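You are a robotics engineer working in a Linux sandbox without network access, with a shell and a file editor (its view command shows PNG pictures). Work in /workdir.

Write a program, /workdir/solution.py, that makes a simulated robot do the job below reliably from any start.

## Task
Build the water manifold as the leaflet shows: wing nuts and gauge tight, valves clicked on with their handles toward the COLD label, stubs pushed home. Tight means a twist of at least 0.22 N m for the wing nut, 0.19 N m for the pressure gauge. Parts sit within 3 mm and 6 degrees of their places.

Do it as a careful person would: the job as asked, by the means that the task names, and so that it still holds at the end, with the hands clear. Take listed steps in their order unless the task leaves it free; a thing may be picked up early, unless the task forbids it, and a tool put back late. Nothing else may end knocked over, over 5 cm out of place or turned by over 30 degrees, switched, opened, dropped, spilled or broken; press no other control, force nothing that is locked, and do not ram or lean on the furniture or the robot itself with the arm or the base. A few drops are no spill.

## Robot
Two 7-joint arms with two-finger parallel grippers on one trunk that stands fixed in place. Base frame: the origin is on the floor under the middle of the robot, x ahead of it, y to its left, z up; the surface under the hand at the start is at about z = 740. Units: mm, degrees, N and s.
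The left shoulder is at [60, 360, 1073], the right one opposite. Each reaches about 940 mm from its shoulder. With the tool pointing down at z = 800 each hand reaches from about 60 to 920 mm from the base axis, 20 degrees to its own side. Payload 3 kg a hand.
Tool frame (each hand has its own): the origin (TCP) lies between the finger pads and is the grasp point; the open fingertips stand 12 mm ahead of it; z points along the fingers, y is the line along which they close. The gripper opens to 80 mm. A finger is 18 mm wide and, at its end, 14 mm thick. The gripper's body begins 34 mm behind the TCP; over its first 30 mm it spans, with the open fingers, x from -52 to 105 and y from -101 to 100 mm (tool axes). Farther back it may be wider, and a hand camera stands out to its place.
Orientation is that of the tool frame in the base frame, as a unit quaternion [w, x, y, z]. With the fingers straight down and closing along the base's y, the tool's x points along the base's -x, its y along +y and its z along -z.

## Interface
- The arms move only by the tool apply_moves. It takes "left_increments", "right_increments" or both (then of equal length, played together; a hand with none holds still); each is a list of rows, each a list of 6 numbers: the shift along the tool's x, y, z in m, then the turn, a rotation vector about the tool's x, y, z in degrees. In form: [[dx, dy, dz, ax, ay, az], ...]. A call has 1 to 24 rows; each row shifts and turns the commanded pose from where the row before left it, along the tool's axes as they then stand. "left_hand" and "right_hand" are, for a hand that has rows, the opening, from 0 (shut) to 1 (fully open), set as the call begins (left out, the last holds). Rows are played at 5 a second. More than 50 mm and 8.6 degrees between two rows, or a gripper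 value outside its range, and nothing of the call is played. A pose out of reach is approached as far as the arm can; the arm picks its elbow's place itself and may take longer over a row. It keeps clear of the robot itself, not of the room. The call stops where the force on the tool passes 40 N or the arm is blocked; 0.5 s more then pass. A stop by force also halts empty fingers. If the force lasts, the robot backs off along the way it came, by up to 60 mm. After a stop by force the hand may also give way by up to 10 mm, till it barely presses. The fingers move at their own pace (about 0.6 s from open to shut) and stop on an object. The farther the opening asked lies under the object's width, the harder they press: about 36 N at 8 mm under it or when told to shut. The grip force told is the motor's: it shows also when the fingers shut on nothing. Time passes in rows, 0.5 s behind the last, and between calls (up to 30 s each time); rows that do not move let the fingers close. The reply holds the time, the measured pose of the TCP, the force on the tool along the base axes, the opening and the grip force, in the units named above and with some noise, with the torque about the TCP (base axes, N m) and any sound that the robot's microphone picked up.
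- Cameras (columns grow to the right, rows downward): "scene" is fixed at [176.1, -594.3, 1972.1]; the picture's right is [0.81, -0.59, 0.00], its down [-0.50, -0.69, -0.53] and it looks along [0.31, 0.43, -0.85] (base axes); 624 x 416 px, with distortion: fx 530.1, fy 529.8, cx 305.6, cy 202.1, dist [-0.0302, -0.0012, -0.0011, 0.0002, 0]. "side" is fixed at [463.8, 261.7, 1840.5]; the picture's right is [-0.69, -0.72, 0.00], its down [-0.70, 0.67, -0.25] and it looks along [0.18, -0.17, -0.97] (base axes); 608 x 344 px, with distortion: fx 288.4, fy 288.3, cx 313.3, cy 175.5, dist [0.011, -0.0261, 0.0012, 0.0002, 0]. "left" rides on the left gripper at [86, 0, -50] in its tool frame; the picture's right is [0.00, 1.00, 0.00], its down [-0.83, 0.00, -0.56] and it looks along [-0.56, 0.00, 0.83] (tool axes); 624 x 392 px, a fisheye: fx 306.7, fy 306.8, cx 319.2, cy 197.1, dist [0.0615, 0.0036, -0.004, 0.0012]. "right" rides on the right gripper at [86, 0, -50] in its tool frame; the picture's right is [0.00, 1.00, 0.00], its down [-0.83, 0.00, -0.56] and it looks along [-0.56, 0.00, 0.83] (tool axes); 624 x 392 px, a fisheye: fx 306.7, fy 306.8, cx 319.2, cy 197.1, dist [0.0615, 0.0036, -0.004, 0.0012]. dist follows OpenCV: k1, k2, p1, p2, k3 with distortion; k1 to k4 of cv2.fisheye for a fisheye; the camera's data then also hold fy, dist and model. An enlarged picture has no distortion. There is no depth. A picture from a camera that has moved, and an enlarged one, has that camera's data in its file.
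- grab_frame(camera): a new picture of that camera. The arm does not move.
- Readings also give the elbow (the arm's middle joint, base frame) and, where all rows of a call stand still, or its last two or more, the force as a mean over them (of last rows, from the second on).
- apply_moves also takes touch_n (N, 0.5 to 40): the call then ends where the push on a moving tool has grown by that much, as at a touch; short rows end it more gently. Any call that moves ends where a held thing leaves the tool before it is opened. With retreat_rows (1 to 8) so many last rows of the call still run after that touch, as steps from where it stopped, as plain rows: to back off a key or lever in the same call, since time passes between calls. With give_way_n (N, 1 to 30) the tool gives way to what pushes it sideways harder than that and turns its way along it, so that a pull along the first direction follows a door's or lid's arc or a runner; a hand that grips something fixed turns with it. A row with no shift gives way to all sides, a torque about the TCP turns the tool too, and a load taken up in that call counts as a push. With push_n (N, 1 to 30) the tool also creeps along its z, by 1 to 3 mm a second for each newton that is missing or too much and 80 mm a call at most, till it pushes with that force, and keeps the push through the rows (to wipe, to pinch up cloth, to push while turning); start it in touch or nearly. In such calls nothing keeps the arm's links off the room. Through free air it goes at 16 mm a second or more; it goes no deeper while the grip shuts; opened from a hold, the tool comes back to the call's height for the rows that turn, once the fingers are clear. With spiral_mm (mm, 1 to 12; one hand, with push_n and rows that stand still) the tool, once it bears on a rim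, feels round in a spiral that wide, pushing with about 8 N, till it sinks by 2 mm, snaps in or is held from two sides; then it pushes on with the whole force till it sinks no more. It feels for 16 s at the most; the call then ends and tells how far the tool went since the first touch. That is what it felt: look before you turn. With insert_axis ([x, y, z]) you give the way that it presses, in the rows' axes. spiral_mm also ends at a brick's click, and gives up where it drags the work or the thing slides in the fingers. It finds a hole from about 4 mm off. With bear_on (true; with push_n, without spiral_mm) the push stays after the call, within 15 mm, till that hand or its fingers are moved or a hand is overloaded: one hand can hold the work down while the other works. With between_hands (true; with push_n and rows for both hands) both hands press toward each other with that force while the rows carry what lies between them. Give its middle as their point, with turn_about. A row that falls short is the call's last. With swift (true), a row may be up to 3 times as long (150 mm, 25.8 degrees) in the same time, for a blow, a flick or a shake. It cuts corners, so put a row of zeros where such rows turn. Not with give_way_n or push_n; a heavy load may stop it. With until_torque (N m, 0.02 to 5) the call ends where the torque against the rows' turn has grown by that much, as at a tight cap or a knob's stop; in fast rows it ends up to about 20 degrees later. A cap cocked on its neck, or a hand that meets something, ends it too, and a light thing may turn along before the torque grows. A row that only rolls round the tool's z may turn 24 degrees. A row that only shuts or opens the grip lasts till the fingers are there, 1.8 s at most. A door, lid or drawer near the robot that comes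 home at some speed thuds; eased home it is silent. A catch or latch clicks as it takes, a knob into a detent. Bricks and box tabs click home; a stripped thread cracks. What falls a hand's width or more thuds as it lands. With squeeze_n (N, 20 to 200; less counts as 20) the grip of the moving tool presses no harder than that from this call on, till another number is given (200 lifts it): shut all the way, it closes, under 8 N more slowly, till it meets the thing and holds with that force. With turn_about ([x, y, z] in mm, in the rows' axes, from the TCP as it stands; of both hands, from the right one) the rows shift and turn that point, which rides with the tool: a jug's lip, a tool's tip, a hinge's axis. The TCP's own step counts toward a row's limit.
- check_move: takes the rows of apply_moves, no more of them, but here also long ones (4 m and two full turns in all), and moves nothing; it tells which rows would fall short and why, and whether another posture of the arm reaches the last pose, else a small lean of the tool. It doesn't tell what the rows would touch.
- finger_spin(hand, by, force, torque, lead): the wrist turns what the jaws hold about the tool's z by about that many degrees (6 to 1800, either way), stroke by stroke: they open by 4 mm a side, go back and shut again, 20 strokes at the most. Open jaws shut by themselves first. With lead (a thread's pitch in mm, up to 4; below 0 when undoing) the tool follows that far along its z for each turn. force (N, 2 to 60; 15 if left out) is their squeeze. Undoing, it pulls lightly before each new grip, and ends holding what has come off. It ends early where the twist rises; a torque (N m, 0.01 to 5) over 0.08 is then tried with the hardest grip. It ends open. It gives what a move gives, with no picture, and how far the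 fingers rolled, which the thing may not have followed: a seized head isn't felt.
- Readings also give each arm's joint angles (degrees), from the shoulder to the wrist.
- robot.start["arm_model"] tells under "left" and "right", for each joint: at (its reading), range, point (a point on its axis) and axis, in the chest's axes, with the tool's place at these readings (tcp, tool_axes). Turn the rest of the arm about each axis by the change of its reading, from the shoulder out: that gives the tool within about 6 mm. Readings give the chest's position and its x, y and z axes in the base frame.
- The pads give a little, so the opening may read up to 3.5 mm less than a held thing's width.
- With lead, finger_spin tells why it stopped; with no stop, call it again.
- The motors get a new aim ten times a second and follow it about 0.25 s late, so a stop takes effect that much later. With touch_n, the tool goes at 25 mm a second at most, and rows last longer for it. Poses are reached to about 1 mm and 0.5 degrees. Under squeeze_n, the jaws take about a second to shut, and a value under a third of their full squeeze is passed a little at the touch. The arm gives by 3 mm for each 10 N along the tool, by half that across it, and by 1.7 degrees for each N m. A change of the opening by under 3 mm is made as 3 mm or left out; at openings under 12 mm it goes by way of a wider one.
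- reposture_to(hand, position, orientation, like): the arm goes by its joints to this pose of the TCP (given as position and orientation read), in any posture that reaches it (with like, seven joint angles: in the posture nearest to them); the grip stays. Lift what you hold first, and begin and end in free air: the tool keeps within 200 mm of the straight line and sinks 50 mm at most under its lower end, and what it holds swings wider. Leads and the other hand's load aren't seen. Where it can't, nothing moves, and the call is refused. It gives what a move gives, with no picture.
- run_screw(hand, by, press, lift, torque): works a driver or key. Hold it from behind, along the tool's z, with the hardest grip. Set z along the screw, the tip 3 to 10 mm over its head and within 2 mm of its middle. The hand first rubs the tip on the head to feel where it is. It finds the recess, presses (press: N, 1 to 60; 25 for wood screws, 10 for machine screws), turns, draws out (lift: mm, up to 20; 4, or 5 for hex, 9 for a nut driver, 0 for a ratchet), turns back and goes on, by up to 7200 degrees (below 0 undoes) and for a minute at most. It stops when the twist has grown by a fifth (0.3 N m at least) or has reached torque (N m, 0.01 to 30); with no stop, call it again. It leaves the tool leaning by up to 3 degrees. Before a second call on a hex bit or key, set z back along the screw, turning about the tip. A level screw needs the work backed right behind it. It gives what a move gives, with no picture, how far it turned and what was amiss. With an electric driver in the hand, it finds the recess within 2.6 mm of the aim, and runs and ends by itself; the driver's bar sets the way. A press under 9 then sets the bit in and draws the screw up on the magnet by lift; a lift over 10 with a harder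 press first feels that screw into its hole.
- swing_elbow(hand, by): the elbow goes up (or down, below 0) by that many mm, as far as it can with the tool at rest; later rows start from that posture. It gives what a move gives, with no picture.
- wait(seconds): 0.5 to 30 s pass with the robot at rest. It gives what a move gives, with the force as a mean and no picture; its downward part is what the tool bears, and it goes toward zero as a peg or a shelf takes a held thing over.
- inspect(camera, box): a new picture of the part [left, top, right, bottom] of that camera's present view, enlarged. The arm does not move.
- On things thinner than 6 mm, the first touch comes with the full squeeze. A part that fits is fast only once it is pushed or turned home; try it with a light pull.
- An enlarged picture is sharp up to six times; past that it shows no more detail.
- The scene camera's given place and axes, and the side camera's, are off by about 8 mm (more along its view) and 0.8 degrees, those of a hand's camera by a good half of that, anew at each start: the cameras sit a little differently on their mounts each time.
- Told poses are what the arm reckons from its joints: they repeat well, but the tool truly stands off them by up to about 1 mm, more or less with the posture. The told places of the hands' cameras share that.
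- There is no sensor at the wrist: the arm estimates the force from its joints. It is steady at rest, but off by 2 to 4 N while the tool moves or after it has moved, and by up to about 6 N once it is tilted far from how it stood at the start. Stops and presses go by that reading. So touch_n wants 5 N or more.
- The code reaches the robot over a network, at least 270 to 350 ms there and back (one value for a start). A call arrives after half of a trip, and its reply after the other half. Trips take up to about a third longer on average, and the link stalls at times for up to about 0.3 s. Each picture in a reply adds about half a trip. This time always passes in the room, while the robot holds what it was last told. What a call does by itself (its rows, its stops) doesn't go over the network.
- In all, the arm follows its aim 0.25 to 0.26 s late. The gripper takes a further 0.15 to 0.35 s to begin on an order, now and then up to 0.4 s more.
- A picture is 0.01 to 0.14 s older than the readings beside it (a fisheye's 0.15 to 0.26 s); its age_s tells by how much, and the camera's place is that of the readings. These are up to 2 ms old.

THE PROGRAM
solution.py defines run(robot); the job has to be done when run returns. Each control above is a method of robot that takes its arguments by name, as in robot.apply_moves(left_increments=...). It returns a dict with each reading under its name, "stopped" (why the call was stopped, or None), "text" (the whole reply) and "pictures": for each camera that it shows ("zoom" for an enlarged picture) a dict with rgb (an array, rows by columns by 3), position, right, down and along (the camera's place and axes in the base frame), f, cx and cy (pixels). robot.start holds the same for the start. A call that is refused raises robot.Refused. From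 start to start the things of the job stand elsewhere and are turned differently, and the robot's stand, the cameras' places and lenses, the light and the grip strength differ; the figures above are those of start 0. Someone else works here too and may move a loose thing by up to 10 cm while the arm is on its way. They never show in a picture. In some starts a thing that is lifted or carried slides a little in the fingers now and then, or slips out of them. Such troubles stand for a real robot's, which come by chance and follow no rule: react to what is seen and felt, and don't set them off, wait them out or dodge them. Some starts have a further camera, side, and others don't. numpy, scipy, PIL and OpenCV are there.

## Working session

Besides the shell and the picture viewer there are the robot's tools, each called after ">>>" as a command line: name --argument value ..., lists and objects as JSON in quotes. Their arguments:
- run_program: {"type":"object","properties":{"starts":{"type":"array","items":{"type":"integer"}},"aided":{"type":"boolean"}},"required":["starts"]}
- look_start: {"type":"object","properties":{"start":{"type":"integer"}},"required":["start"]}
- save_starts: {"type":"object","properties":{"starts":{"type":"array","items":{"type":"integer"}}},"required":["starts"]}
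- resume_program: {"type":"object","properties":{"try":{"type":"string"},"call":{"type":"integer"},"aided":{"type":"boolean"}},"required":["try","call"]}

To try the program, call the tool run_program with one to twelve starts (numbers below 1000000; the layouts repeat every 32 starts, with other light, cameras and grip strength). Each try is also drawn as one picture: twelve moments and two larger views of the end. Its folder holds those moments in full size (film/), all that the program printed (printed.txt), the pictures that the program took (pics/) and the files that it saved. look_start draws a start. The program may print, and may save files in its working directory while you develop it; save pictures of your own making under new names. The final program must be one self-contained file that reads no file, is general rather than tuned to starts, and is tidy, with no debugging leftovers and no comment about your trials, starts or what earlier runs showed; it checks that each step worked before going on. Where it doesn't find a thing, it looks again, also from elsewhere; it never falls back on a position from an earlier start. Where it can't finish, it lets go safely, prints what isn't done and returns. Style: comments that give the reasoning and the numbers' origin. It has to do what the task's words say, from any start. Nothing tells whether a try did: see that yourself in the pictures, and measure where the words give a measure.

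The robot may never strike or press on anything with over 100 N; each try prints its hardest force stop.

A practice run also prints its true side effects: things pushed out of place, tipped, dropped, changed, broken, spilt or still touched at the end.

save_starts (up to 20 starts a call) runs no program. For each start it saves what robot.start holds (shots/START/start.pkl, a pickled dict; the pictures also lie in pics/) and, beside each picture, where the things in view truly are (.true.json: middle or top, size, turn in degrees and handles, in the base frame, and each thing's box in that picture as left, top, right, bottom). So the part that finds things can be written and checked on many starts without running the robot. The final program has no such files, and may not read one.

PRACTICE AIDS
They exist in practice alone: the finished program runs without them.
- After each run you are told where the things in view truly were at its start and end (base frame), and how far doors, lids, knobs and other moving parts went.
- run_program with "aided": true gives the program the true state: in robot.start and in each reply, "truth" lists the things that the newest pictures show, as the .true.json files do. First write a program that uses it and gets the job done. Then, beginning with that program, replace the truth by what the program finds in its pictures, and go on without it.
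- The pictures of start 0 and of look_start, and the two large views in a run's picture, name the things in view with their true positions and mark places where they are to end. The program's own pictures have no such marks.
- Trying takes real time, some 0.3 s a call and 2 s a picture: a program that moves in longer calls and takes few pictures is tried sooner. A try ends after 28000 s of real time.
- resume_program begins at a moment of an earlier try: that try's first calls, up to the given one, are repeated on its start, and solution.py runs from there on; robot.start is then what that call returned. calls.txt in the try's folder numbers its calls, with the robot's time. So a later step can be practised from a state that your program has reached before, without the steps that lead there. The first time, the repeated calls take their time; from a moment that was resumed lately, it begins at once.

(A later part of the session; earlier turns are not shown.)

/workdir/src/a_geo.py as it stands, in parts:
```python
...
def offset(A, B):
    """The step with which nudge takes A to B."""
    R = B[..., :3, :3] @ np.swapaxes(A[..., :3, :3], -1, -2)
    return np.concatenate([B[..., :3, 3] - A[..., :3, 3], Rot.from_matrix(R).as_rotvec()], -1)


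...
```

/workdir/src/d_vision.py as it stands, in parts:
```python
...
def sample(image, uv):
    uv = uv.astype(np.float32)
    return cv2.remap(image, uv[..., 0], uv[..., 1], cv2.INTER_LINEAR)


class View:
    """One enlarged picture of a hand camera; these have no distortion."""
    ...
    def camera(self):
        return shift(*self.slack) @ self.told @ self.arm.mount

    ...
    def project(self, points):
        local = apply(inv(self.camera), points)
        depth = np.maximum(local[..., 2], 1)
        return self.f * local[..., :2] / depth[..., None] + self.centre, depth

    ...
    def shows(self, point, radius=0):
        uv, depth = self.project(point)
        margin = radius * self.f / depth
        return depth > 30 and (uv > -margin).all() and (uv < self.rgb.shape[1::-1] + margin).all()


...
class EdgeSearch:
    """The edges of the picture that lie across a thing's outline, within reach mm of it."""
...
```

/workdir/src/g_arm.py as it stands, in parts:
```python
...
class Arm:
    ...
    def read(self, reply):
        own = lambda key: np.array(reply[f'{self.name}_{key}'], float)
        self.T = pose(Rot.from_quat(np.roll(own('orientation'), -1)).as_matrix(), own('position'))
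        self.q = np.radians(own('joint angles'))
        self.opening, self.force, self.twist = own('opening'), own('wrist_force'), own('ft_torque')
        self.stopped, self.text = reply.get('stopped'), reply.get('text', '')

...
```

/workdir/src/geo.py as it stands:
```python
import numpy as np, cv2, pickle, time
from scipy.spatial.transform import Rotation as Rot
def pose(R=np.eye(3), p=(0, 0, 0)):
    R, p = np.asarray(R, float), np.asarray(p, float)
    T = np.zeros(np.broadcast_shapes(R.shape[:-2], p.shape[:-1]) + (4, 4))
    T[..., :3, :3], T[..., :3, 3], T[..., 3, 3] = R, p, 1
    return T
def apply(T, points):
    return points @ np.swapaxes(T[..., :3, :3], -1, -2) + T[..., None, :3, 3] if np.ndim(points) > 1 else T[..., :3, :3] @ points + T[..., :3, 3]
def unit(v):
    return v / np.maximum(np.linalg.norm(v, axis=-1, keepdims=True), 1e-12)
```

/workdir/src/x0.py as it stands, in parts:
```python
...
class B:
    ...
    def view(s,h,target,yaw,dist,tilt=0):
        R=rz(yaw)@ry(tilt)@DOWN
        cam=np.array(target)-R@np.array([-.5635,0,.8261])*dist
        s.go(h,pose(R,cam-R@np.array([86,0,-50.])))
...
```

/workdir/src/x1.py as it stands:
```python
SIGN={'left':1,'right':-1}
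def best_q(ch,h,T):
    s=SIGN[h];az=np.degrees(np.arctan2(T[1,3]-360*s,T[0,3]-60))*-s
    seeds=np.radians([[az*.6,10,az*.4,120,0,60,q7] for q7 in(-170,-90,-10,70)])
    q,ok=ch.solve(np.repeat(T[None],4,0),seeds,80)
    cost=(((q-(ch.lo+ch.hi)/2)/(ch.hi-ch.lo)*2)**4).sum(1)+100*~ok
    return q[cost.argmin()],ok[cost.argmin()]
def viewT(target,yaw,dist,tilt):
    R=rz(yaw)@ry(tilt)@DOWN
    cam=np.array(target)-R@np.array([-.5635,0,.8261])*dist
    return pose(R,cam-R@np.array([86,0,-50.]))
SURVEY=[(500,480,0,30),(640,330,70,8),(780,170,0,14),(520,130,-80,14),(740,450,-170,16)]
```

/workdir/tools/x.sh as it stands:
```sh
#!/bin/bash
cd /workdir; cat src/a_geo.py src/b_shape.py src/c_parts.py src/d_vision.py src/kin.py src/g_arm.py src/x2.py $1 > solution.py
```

```bash
cd /workdir
cat > tools/data.py <<'E'
import pickle,json,glob,time,sys,os,types
os.environ.setdefault('OMP_NUM_THREADS','1');os.environ.setdefault('OPENBLAS_NUM_THREADS','1')
os.system('/workdir/tools/build.sh /tmp/lib_%d.py'%os.getpid())
exec(compile(open('/tmp/lib_%d.py'%os.getpid()).read(),'/tmp/lib_%d.py'%os.getpid(),'exec'))
cv2.setNumThreads(1)
np.set_printoptions(precision=2,suppress=True,linewidth=170)
class A:
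    def __init__(s,n): s.name=n;s.mount=np.eye(4);s.wood=None;s.opening=80
def survey(n):
    d=f'007_start{n}' if n<12 else f'025_start{n+32}' if n<24 else f'026_start{n+32}'
    arms={h:A(h) for h in('left','right')}
    return [View(p,arms[p['hand']]) for p in pickle.load(open(f'/workdir/runs/{d}/shots.pkl','rb'))]
def truth(n):
    out={}
    for f in glob.glob(f'/workdir/shots/{n}/pics/*.true.json'):
        d=json.load(open(f))
        for t in (d if isinstance(d,list) else d['things']): out[(t['name'],tuple(t['centre']))]=t
    return list(out.values())
def draw(view,things,scale=1,others=(),crop=None):
    im=cv2.resize(view.rgb,None,fx=scale,fy=scale,interpolation=cv2.INTER_CUBIC)
    for t in things:
        if not view.shows(t.middle,t.shape.radius): continue
        s=EdgeSearch(t,view,list(things)+list(others),1)
        if not s.count: continue
        for u in (view.project(s.points)[0]+.5)*scale-.5: cv2.circle(im,tuple((u*16).round().astype(int)),int(10),(0,255,0),-1,cv2.LINE_AA,4)
    if crop is not None:
        u=((view.project(crop[0])[0]+.5)*scale).astype(int);r=crop[1];im=np.pad(im,((r,r),(r,r),(0,0)));u=np.clip(u,0,np.array(im.shape[1::-1])-2*r);im=im[u[1]:u[1]+2*r,u[0]:u[0]+2*r]
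    return im
def hs(ims):
    h=max(i.shape[0] for i in ims);return np.hstack([np.pad(i,((0,h-i.shape[0]),(0,3),(0,0))) for i in ims])
def vs(ims):
    w=max(i.shape[1] for i in ims);return np.vstack([np.pad(i,((0,3),(0,w-i.shape[1]),(0,0))) for i in ims])
def tile(ims,n,f='/workdir/v/a.png'): cv2.imwrite(f,vs([hs(ims[i:i+n]) for i in range(0,len(ims),n)])[...,::-1])
def six(A,B): return offset(A,B)*[1,1,1,57.3,57.3,57.3]
def ortho(views,z=742,res=2,lo=(250,-750),hi=(1150,750)):
    X,Y=np.meshgrid(np.arange(hi[0],lo[0],-res),np.arange(hi[1],lo[1],-res),indexing='ij');P=np.stack([X,Y,X*0+z],-1).astype(float)
    acc=np.zeros(X.shape+(3,));W=np.zeros(X.shape)+1e-9
    for v in views:
        uv,d=v.project(P);w=sample(v.free,uv)*(unit(v.camera[:3,3]-P)[...,2])**30;acc+=sample(v.rgb,uv)*w[...,None];W+=w
    return (acc/W[...,None]).astype(np.uint8)
E
cat > tools/build.sh <<'E'
#!/bin/bash
# usage: build.sh OUT [extra files]
cd /workdir; out=$1; shift; cat $(ls src/[a-w]_*.py) "$@" > $out
E
chmod +x tools/build.sh; mkdir -p old; mv src/geo.py src/x0.py src/x1.py old/; (echo; echo; cat src/kin.py) > src/g_kin.py; mv src/kin.py old/; mv src/g_arm.py src/h_arm.py; sed -i 's#src/kin.py src/g_arm.py#src/g_kin.py src/h_arm.py#' tools/x.sh
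cat > /tmp/t.py <<'E'
exec(open('/workdir/tools/data.py').read())
tile([ortho(survey(n),res=3.6) for n in range(12,32)],4)
E
python3 /tmp/t.py
```

```text
(no output)
```

View /workdir/v/a.png

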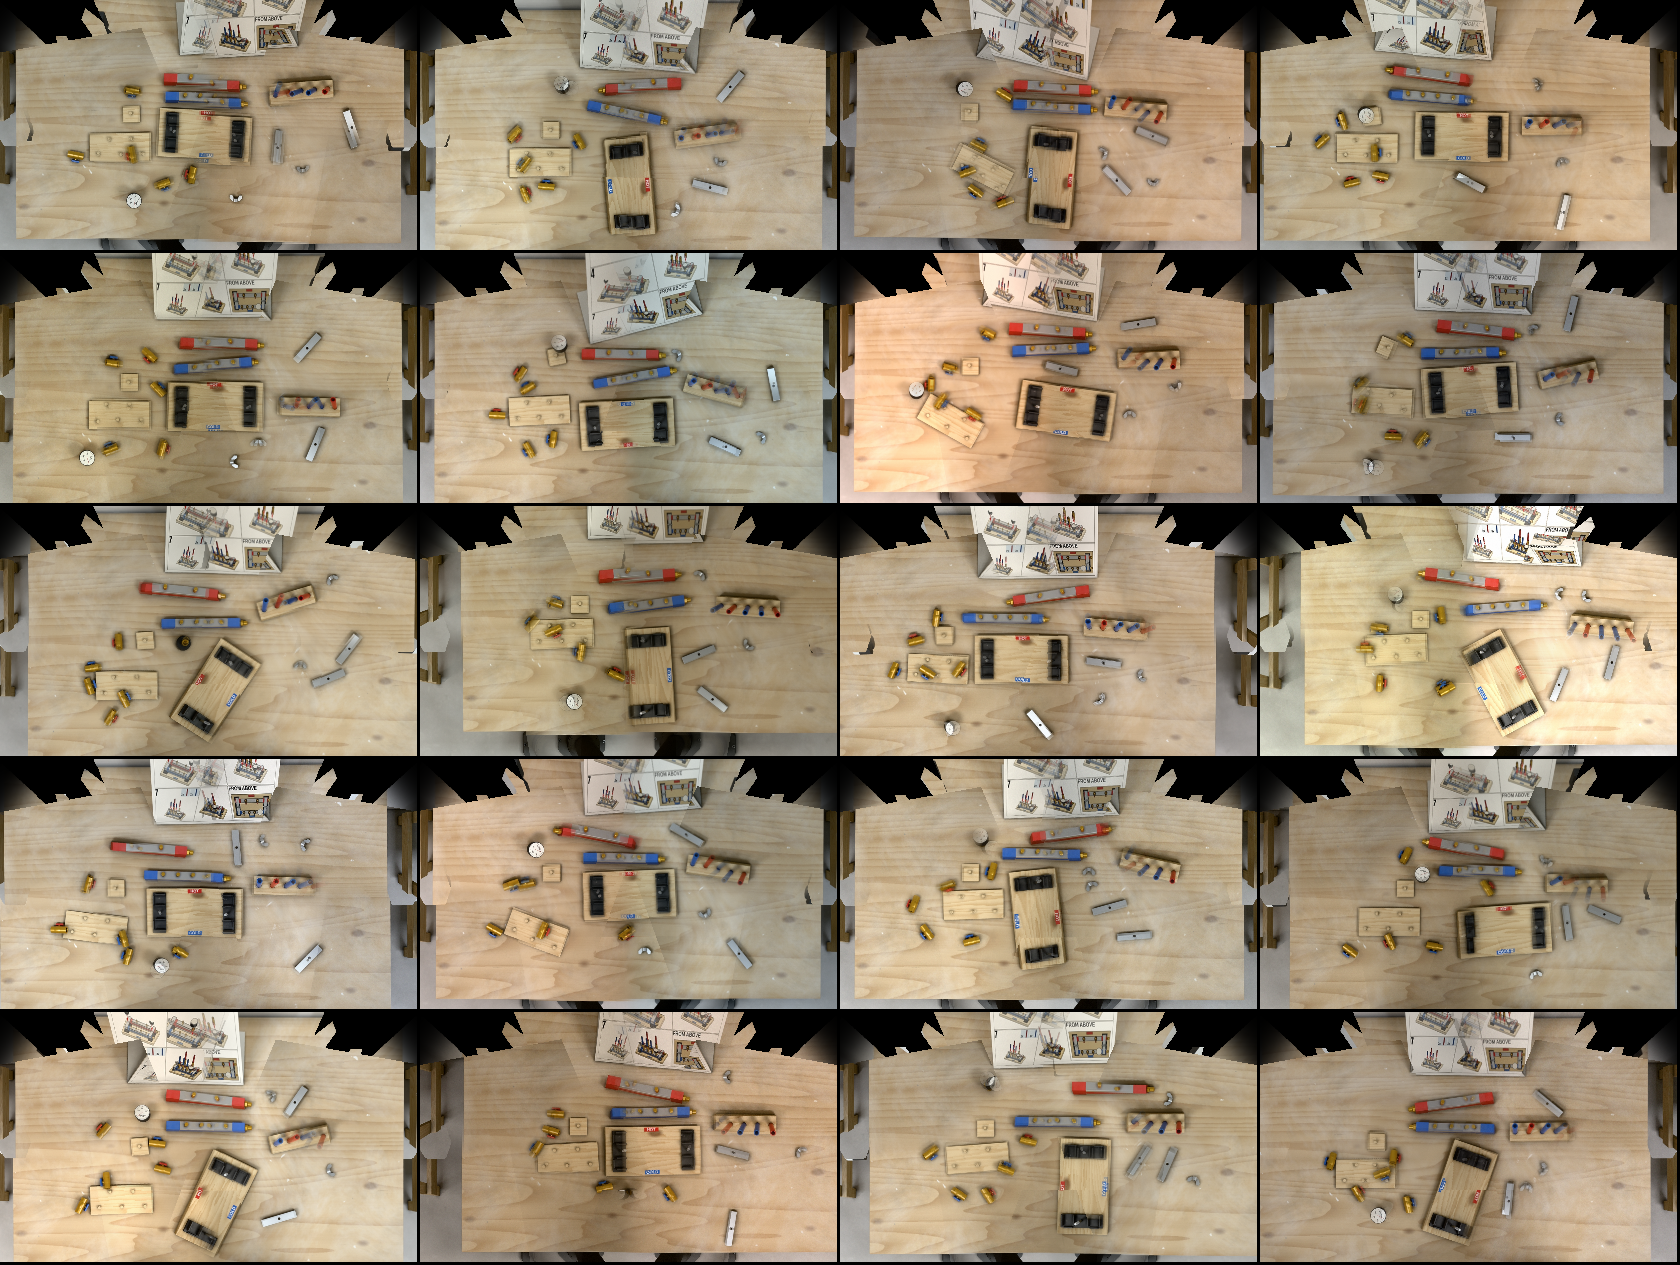

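```bash
cd /workdir; ls; ls src tools; wc -l src/*.py
```

```text
old
pics
runs
shots
solution.py
src
start0
tools
v
src:
a_geo.py
b_shape.py
c_parts.py
d_vision.py
g_kin.py
h_arm.py
x2.py

tools:
base.py
build.sh
cal.py
data.py
f1.py
f2.py
f3.py
f4.py
f5.py
f6.py
f7.py
f8.py
fitshape.py
list.py
mont.py
ortho.py
reach.py
show.py
surv.py
t1.py
tile.py
x.sh
   77 src/a_geo.py
   94 src/b_shape.py
   86 src/c_parts.py
  231 src/d_vision.py
   46 src/g_kin.py
   75 src/h_arm.py
   86 src/x2.py
  695 total
```

```bash
cd /workdir; cat src/a_geo.py src/b_shape.py src/c_parts.py
```

```text
import itertools

import cv2
import numpy as np
from scipy.spatial import ConvexHull, cKDTree
from scipy.spatial.transform import Rotation as Rot


# ---------------------------------------------------------------------------------------------
# Poses: 4 x 4 matrices in mm, singly or in stacks
# ---------------------------------------------------------------------------------------------

def pose(R=np.eye(3), p=(0, 0, 0)):
    R, p = np.asarray(R, float), np.asarray(p, float)
    T = np.zeros(np.broadcast_shapes(R.shape[:-2], p.shape[:-1]) + (4, 4))
    T[..., :3, :3], T[..., :3, 3], T[..., 3, 3] = R, p, 1
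    return T


def shift(x=0, y=0, z=0):
    return pose(p=np.stack(np.broadcast_arrays(x, y, z), -1))


def turn(axis, degrees):
    vector = np.multiply.outer(np.radians(degrees), np.eye(3)['xyz'.index(axis)])
    return pose(Rot.from_rotvec(vector).as_matrix())


def inv(T):
    R = np.swapaxes(T[..., :3, :3], -1, -2)
    return pose(R, -(R @ T[..., :3, 3:])[..., 0])


def apply(T, points):
    points = np.asarray(points, float)
    if points.ndim == 1:
        return T[..., :3, :3] @ points + T[..., :3, 3]
    return points @ np.swapaxes(T[..., :3, :3], -1, -2) + T[..., None, :3, 3]


def nudge(T, step):
    """T shifted by step[:3] and turned about its own origin by the rotation vector step[3:]."""
    step = np.asarray(step, float)
    return pose(Rot.from_rotvec(step[..., 3:]).as_matrix() @ T[..., :3, :3],
                T[..., :3, 3] + step[..., :3])


def offset(A, B):
    """The step with which nudge takes A to B."""
    R = B[..., :3, :3] @ np.swapaxes(A[..., :3, :3], -1, -2)
    return np.concatenate([B[..., :3, 3] - A[..., :3, 3], Rot.from_matrix(R).as_rotvec()], -1)


def norm(v):
    return np.linalg.norm(v, axis=-1)


def unit(v):
    return v / np.maximum(norm(v), 1e-12)[..., None]


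def angle(a, b):
    return np.degrees(np.arccos(np.clip((unit(a) * unit(b)).sum(-1), -1, 1)))


def heading(v):
    return np.degrees(np.arctan2(v[..., 1], v[..., 0]))


def ramp(value, low, high):
    return np.clip((value - low) / (high - low), 0, 1)


UP = np.array([0., 0, 1])
DOWN = turn('y', 180)       # the tool pointing down, its camera toward the robot


# ---------------------------------------------------------------------------------------------
# Shapes: every thing is a set of convex pieces, each in one colour
# ---------------------------------------------------------------------------------------------

WOOD, BRASS, RED, BLUE, BLACK, GREY, SEAM, UNSURE = range(8)


def box(x, y, z):
    """Corners of a box; a single number stands for a half width."""
    return np.array(list(itertools.product(*[(-s, s) if np.isscalar(s) else s for s in (x, y, z)])),
                    float)


def lathe(*profile, sides=32):
    """Corners of a round or many-sided piece about z, from (radius, height) pairs."""
    a = np.arange(sides) * 2 * np.pi / sides
    return np.vstack([np.c_[r * np.cos(a), r * np.sin(a), np.full(sides, z)] for r, z in profile])


def prism(axis, span, *outline):
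    """Corners of an outline drawn out along one axis."""
    return np.vstack([np.insert(np.array(outline, float), 'xyz'.index(axis), s, 1) for s in span])


class Shape:
    """Points along the edges and on the skin of a set of (corners, colour) pieces."""

    def __init__(self, pieces, spacing):
        self.hulls = [ConvexHull(corners) for corners, _ in pieces]
        planes = [np.unique(hull.equations.round(6), axis=0) for hull in self.hulls]
        self.first = np.cumsum([0] + [len(p) for p in planes[:-1]])
        self.planes = np.vstack(planes)
        self.corners = np.vstack([corners for corners, _ in pieces])
        self.middle = (self.corners.min(0) + self.corners.max(0)) / 2
        self.radius = norm(self.corners - self.middle).max()
        self.spacing = spacing
        edges, skin = [], []
        for hull, (_, colour) in zip(self.hulls, pieces):
            edges += self._edges(hull, colour)
            skin += self._skin(hull, colour)
        edges, skin = np.vstack(edges), np.vstack(skin)
        edges = edges[self.distance(edges[:, :3]) > -0.15]
        skin = skin[self.distance(skin[:, :3] + 0.05 * skin[:, 3:6]) > 0]
        self.edge, self.tangent, self.side_a, self.side_b, rest = np.split(edges, [3, 6, 9, 12], 1)
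        self.length, self.edge_colour = rest[:, 0], rest[:, 1].astype(int)
        self.sharp = angle(self.side_a, self.side_b) > 25
        skin = skin[np.random.default_rng(0).permutation(len(skin))]
        self.skin, self.normal, self.colour = skin[:, :3], skin[:, 3:6], skin[:, 6].astype(int)

    def _edges(self, hull, colour):
        rows, normals = [], hull.equations[:, :3]
        for i, neighbours in enumerate(hull.neighbors):
            for k, j in enumerate(neighbours):
                if j > i and normals[i] @ normals[j] < 0.9999:
                    a, b = hull.points[np.delete(hull.simplices[i], k)]
                    n = int(np.ceil(norm(b - a) / self.spacing))
                    rest = np.r_[unit(b - a), normals[i], normals[j], norm(b - a) / n, colour]
                    along = (np.arange(n)[:, None] + 0.5) / n
                    rows.append(np.c_[a + along * (b - a), np.tile(rest, (n, 1))])
        return rows

    def _skin(self, hull, colour):
        rng = np.random.default_rng(0)
        a, b, c = hull.points[hull.simplices].transpose(1, 0, 2)
        area = np.cumsum(norm(np.cross(b - a, c - a))) / 2
        marks = np.arange(0.5, max(1, area[-1] / self.spacing ** 2)) * self.spacing ** 2
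        face = np.minimum(np.searchsorted(area, marks), len(area) - 1)
        w = rng.dirichlet([1, 1, 1], len(face))
        points = w[:, :1] * a[face] + w[:, 1:2] * b[face] + w[:, 2:] * c[face]
        return [np.c_[points, hull.equations[face, :3], np.full(len(face), colour)]]

    def distance(self, points):
        """Roughly how far points lie outside the shape; below 0 inside."""
        heights = points @ self.planes[:, :3].T + self.planes[:, 3]
        return np.maximum.reduceat(heights, self.first, 1).min(1)

    def hides(self, points, eye, swell=-0.2):
        """Which lines from the points to the eye pass through a piece."""
        heights = points @ self.planes[:, :3].T + self.planes[:, 3] - swell
        rates = (eye - points) @ self.planes[:, :3].T
        crossing = -heights / np.where(np.abs(rates) < 1e-9, 1e-9, rates)
        enter = np.maximum.reduceat(np.where(rates < 0, crossing, 0), self.first, 1)
        leave = np.minimum.reduceat(np.where(rates >= 0, crossing, 1), self.first, 1)
        return (np.maximum(enter, 0) < np.minimum(leave, 1)).any(1)

    def outline(self, eye):
        """The edge points that an eye sees, and which of them lie on a piece's rim."""
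        a = ((eye - self.edge) * self.side_a).sum(1) > 0
        b = ((eye - self.edge) * self.side_b).sum(1) > 0
        seen = np.flatnonzero((a != b) | (a & b & self.sharp))
        seen = seen[~self.hides(self.edge[seen], eye)]
        return seen, (a != b)[seen]


# ---------------------------------------------------------------------------------------------
# The parts, as measured in close pictures (mm). Each stands upright on z = 0 of its own frame.
# ---------------------------------------------------------------------------------------------

# On the board, x points to the inlets and y to the HOT label.
LANE, STUD, CRADLE_FLOOR, STUD_TOP = 42, 122, 24, 71
BAR, PORT_TOP = 28, 42                  # a manifold's square body and the top of its ports
PORTS = {BLUE: (-75, -25, 25), RED: (-50, 50)}
GAUGE_PORT = 79


def mouth(radius, z, outward):
    """The rim of a hole, as a wafer that only lends its edge to the fit."""
    return lathe((radius, z), (radius, z + 0.25 * outward)), UNSURE


def board_shape():
    pieces = [(box(170, 85, (0, 18)), WOOD),
              (box(24.7, (-81, -67.3), (18, 18.3)), BLUE), (box(24.7, (67.3, 81), (18, 18.3)), RED)]
    wall = prism('x', (102, 138), (14.6, 24), (14.6, 32), (17.5, 36), (21, 36), (21, 24))
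    stop = prism('y', (-14, 14), (140.3, 24), (140.3, 25.7), (143, 29), (147, 29), (147, 24))
    for end in ([1, 1, 1], [-1, 1, 1]):
        pieces.append((box((102, 147), 70, (18, CRADLE_FLOOR)) * end, BLACK))
        pieces.append(((lathe((4, 24), (4, 70), (3, STUD_TOP)) + [STUD, 0, 0]) * end, UNSURE))
        pieces += [((corners + [0, y, 0]) * end, BLACK)
                   for y in (LANE, -LANE) for corners in (wall, wall * [1, -1, 1], stop)]
    return Shape(pieces, 5)


def manifold_shape(colour):
    """The inlet is at the +x end."""
    section = [(y * a, 14 + z * b) for a, b in ((14, 12.7), (12.7, 14)) for y in (1, -1) for z in (1, -1)]
    lengthwise = shift(z=14) @ turn('y', 90)
    port = lambda x, r: (lathe((r, 27), (r, PORT_TOP - 1.4), (r - 1.4, PORT_TOP)) + [x, 0, 0], BRASS)
    return Shape([(box((98.7, 140), 14.1, (0, BAR)), colour), (box((-140, -94.7), 14.1, (0, BAR)), colour),
                  (prism('x', (-94.7, 98.7), *section), GREY), (box((-94.7, 98.7), 14.1, (9, 19)), colour),
                  (apply(lengthwise, lathe((9.5, 140), (9.5, 149.5), sides=6)), BRASS),
                  (apply(lengthwise, lathe((7.5, 149.5), (7.5, 163), (6.5, 164))), BRASS)]
                 + [port(x, 6.2) for x in PORTS[colour]] + [port(GAUGE_PORT, 6)] * (colour == BLUE), 3.5)


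def strap_shape():
    """Its length lies along y; the legs are bevelled to slip over the manifolds."""
    leg = prism('x', (-12, 12), (56.7, 11), (61, 11), (61, 0), (60, 0), (56.7, 4))
    return Shape([(box(12, 61, (11, 16)), GREY), (leg, GREY), (leg * [1, -1, 1], GREY),
                  mouth(4.8, 16, 1)], 2.5)


def stub_shape(colour):
    return Shape([(lathe((6.5, 0), (7.8, 1.5), (7.8, 88.5), (6.5, 90)), colour),
                  mouth(5.5, 90, 1), mouth(5.5, 0, -1)], 2.5)


def valve_shape(colour):
    """The narrow bore is below, the wide one above, and the handle on the -y side."""
    stem = apply(shift(z=26) @ turn('x', 90), lathe((3.3, 10), (3.3, 18), sides=16))
    belly = lathe((11.5, 15), (12.4, 20), (12.7, 26), (12.4, 31), (12, 36))
    return Shape([(lathe((11.5, 0), (11.5, 15)), BRASS), (belly, BRASS), (lathe((12, 36), (12, 56)), BRASS),
                  (stem, BRASS), (box(3.8, (-23.8, -18), (12.7, 39.3)), colour),
                  mouth(6.5, 0, -1), mouth(8.2, 56, 1)], 2)


def nut_shape():
    wing = prism('y', (-2, 2), (7.5, 2), (12, 2), (21.8, 12.5), (21.8, 22), (13, 22), (7.5, 11))
    return Shape([(lathe((8.9, 0), (8.9, 11)), GREY), (wing, GREY), (wing * [-1, 1, 1], GREY),
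                  mouth(4.3, 11, 1), mouth(4.8, 0, -1)], 1.5)


def gauge_shape():
    return Shape([(lathe((10.5, 0), (10.5, 13)), BRASS), (lathe((10, 13), (10, 30)), BRASS),
                  (lathe((22, 30), (25, 33), (25, 51), (24, 52)), BLACK),
                  (lathe((23.4, 52), (23.4, 52.3)), UNSURE), mouth(7, 0, -1)], 2.5)


def peg_board_shape(x, y, *pegs):
    return Shape([(box(x, y, (0, 9.7)), WOOD)]
                 + [(lathe((5, 9.7), (5, 20), sides=16) + [*at, 0], WOOD) for at in pegs], 3)


def rack_shape():
    return Shape([(box(112, 25, (0, 33)), WOOD)], 4)


def leaflet_shape():
    """A tent card whose face leans back by 20 degrees."""
    return Shape([(prism('y', (-214, 214), (-100, 0), (12, 310), (96, 0)), GREY)], 8)
```

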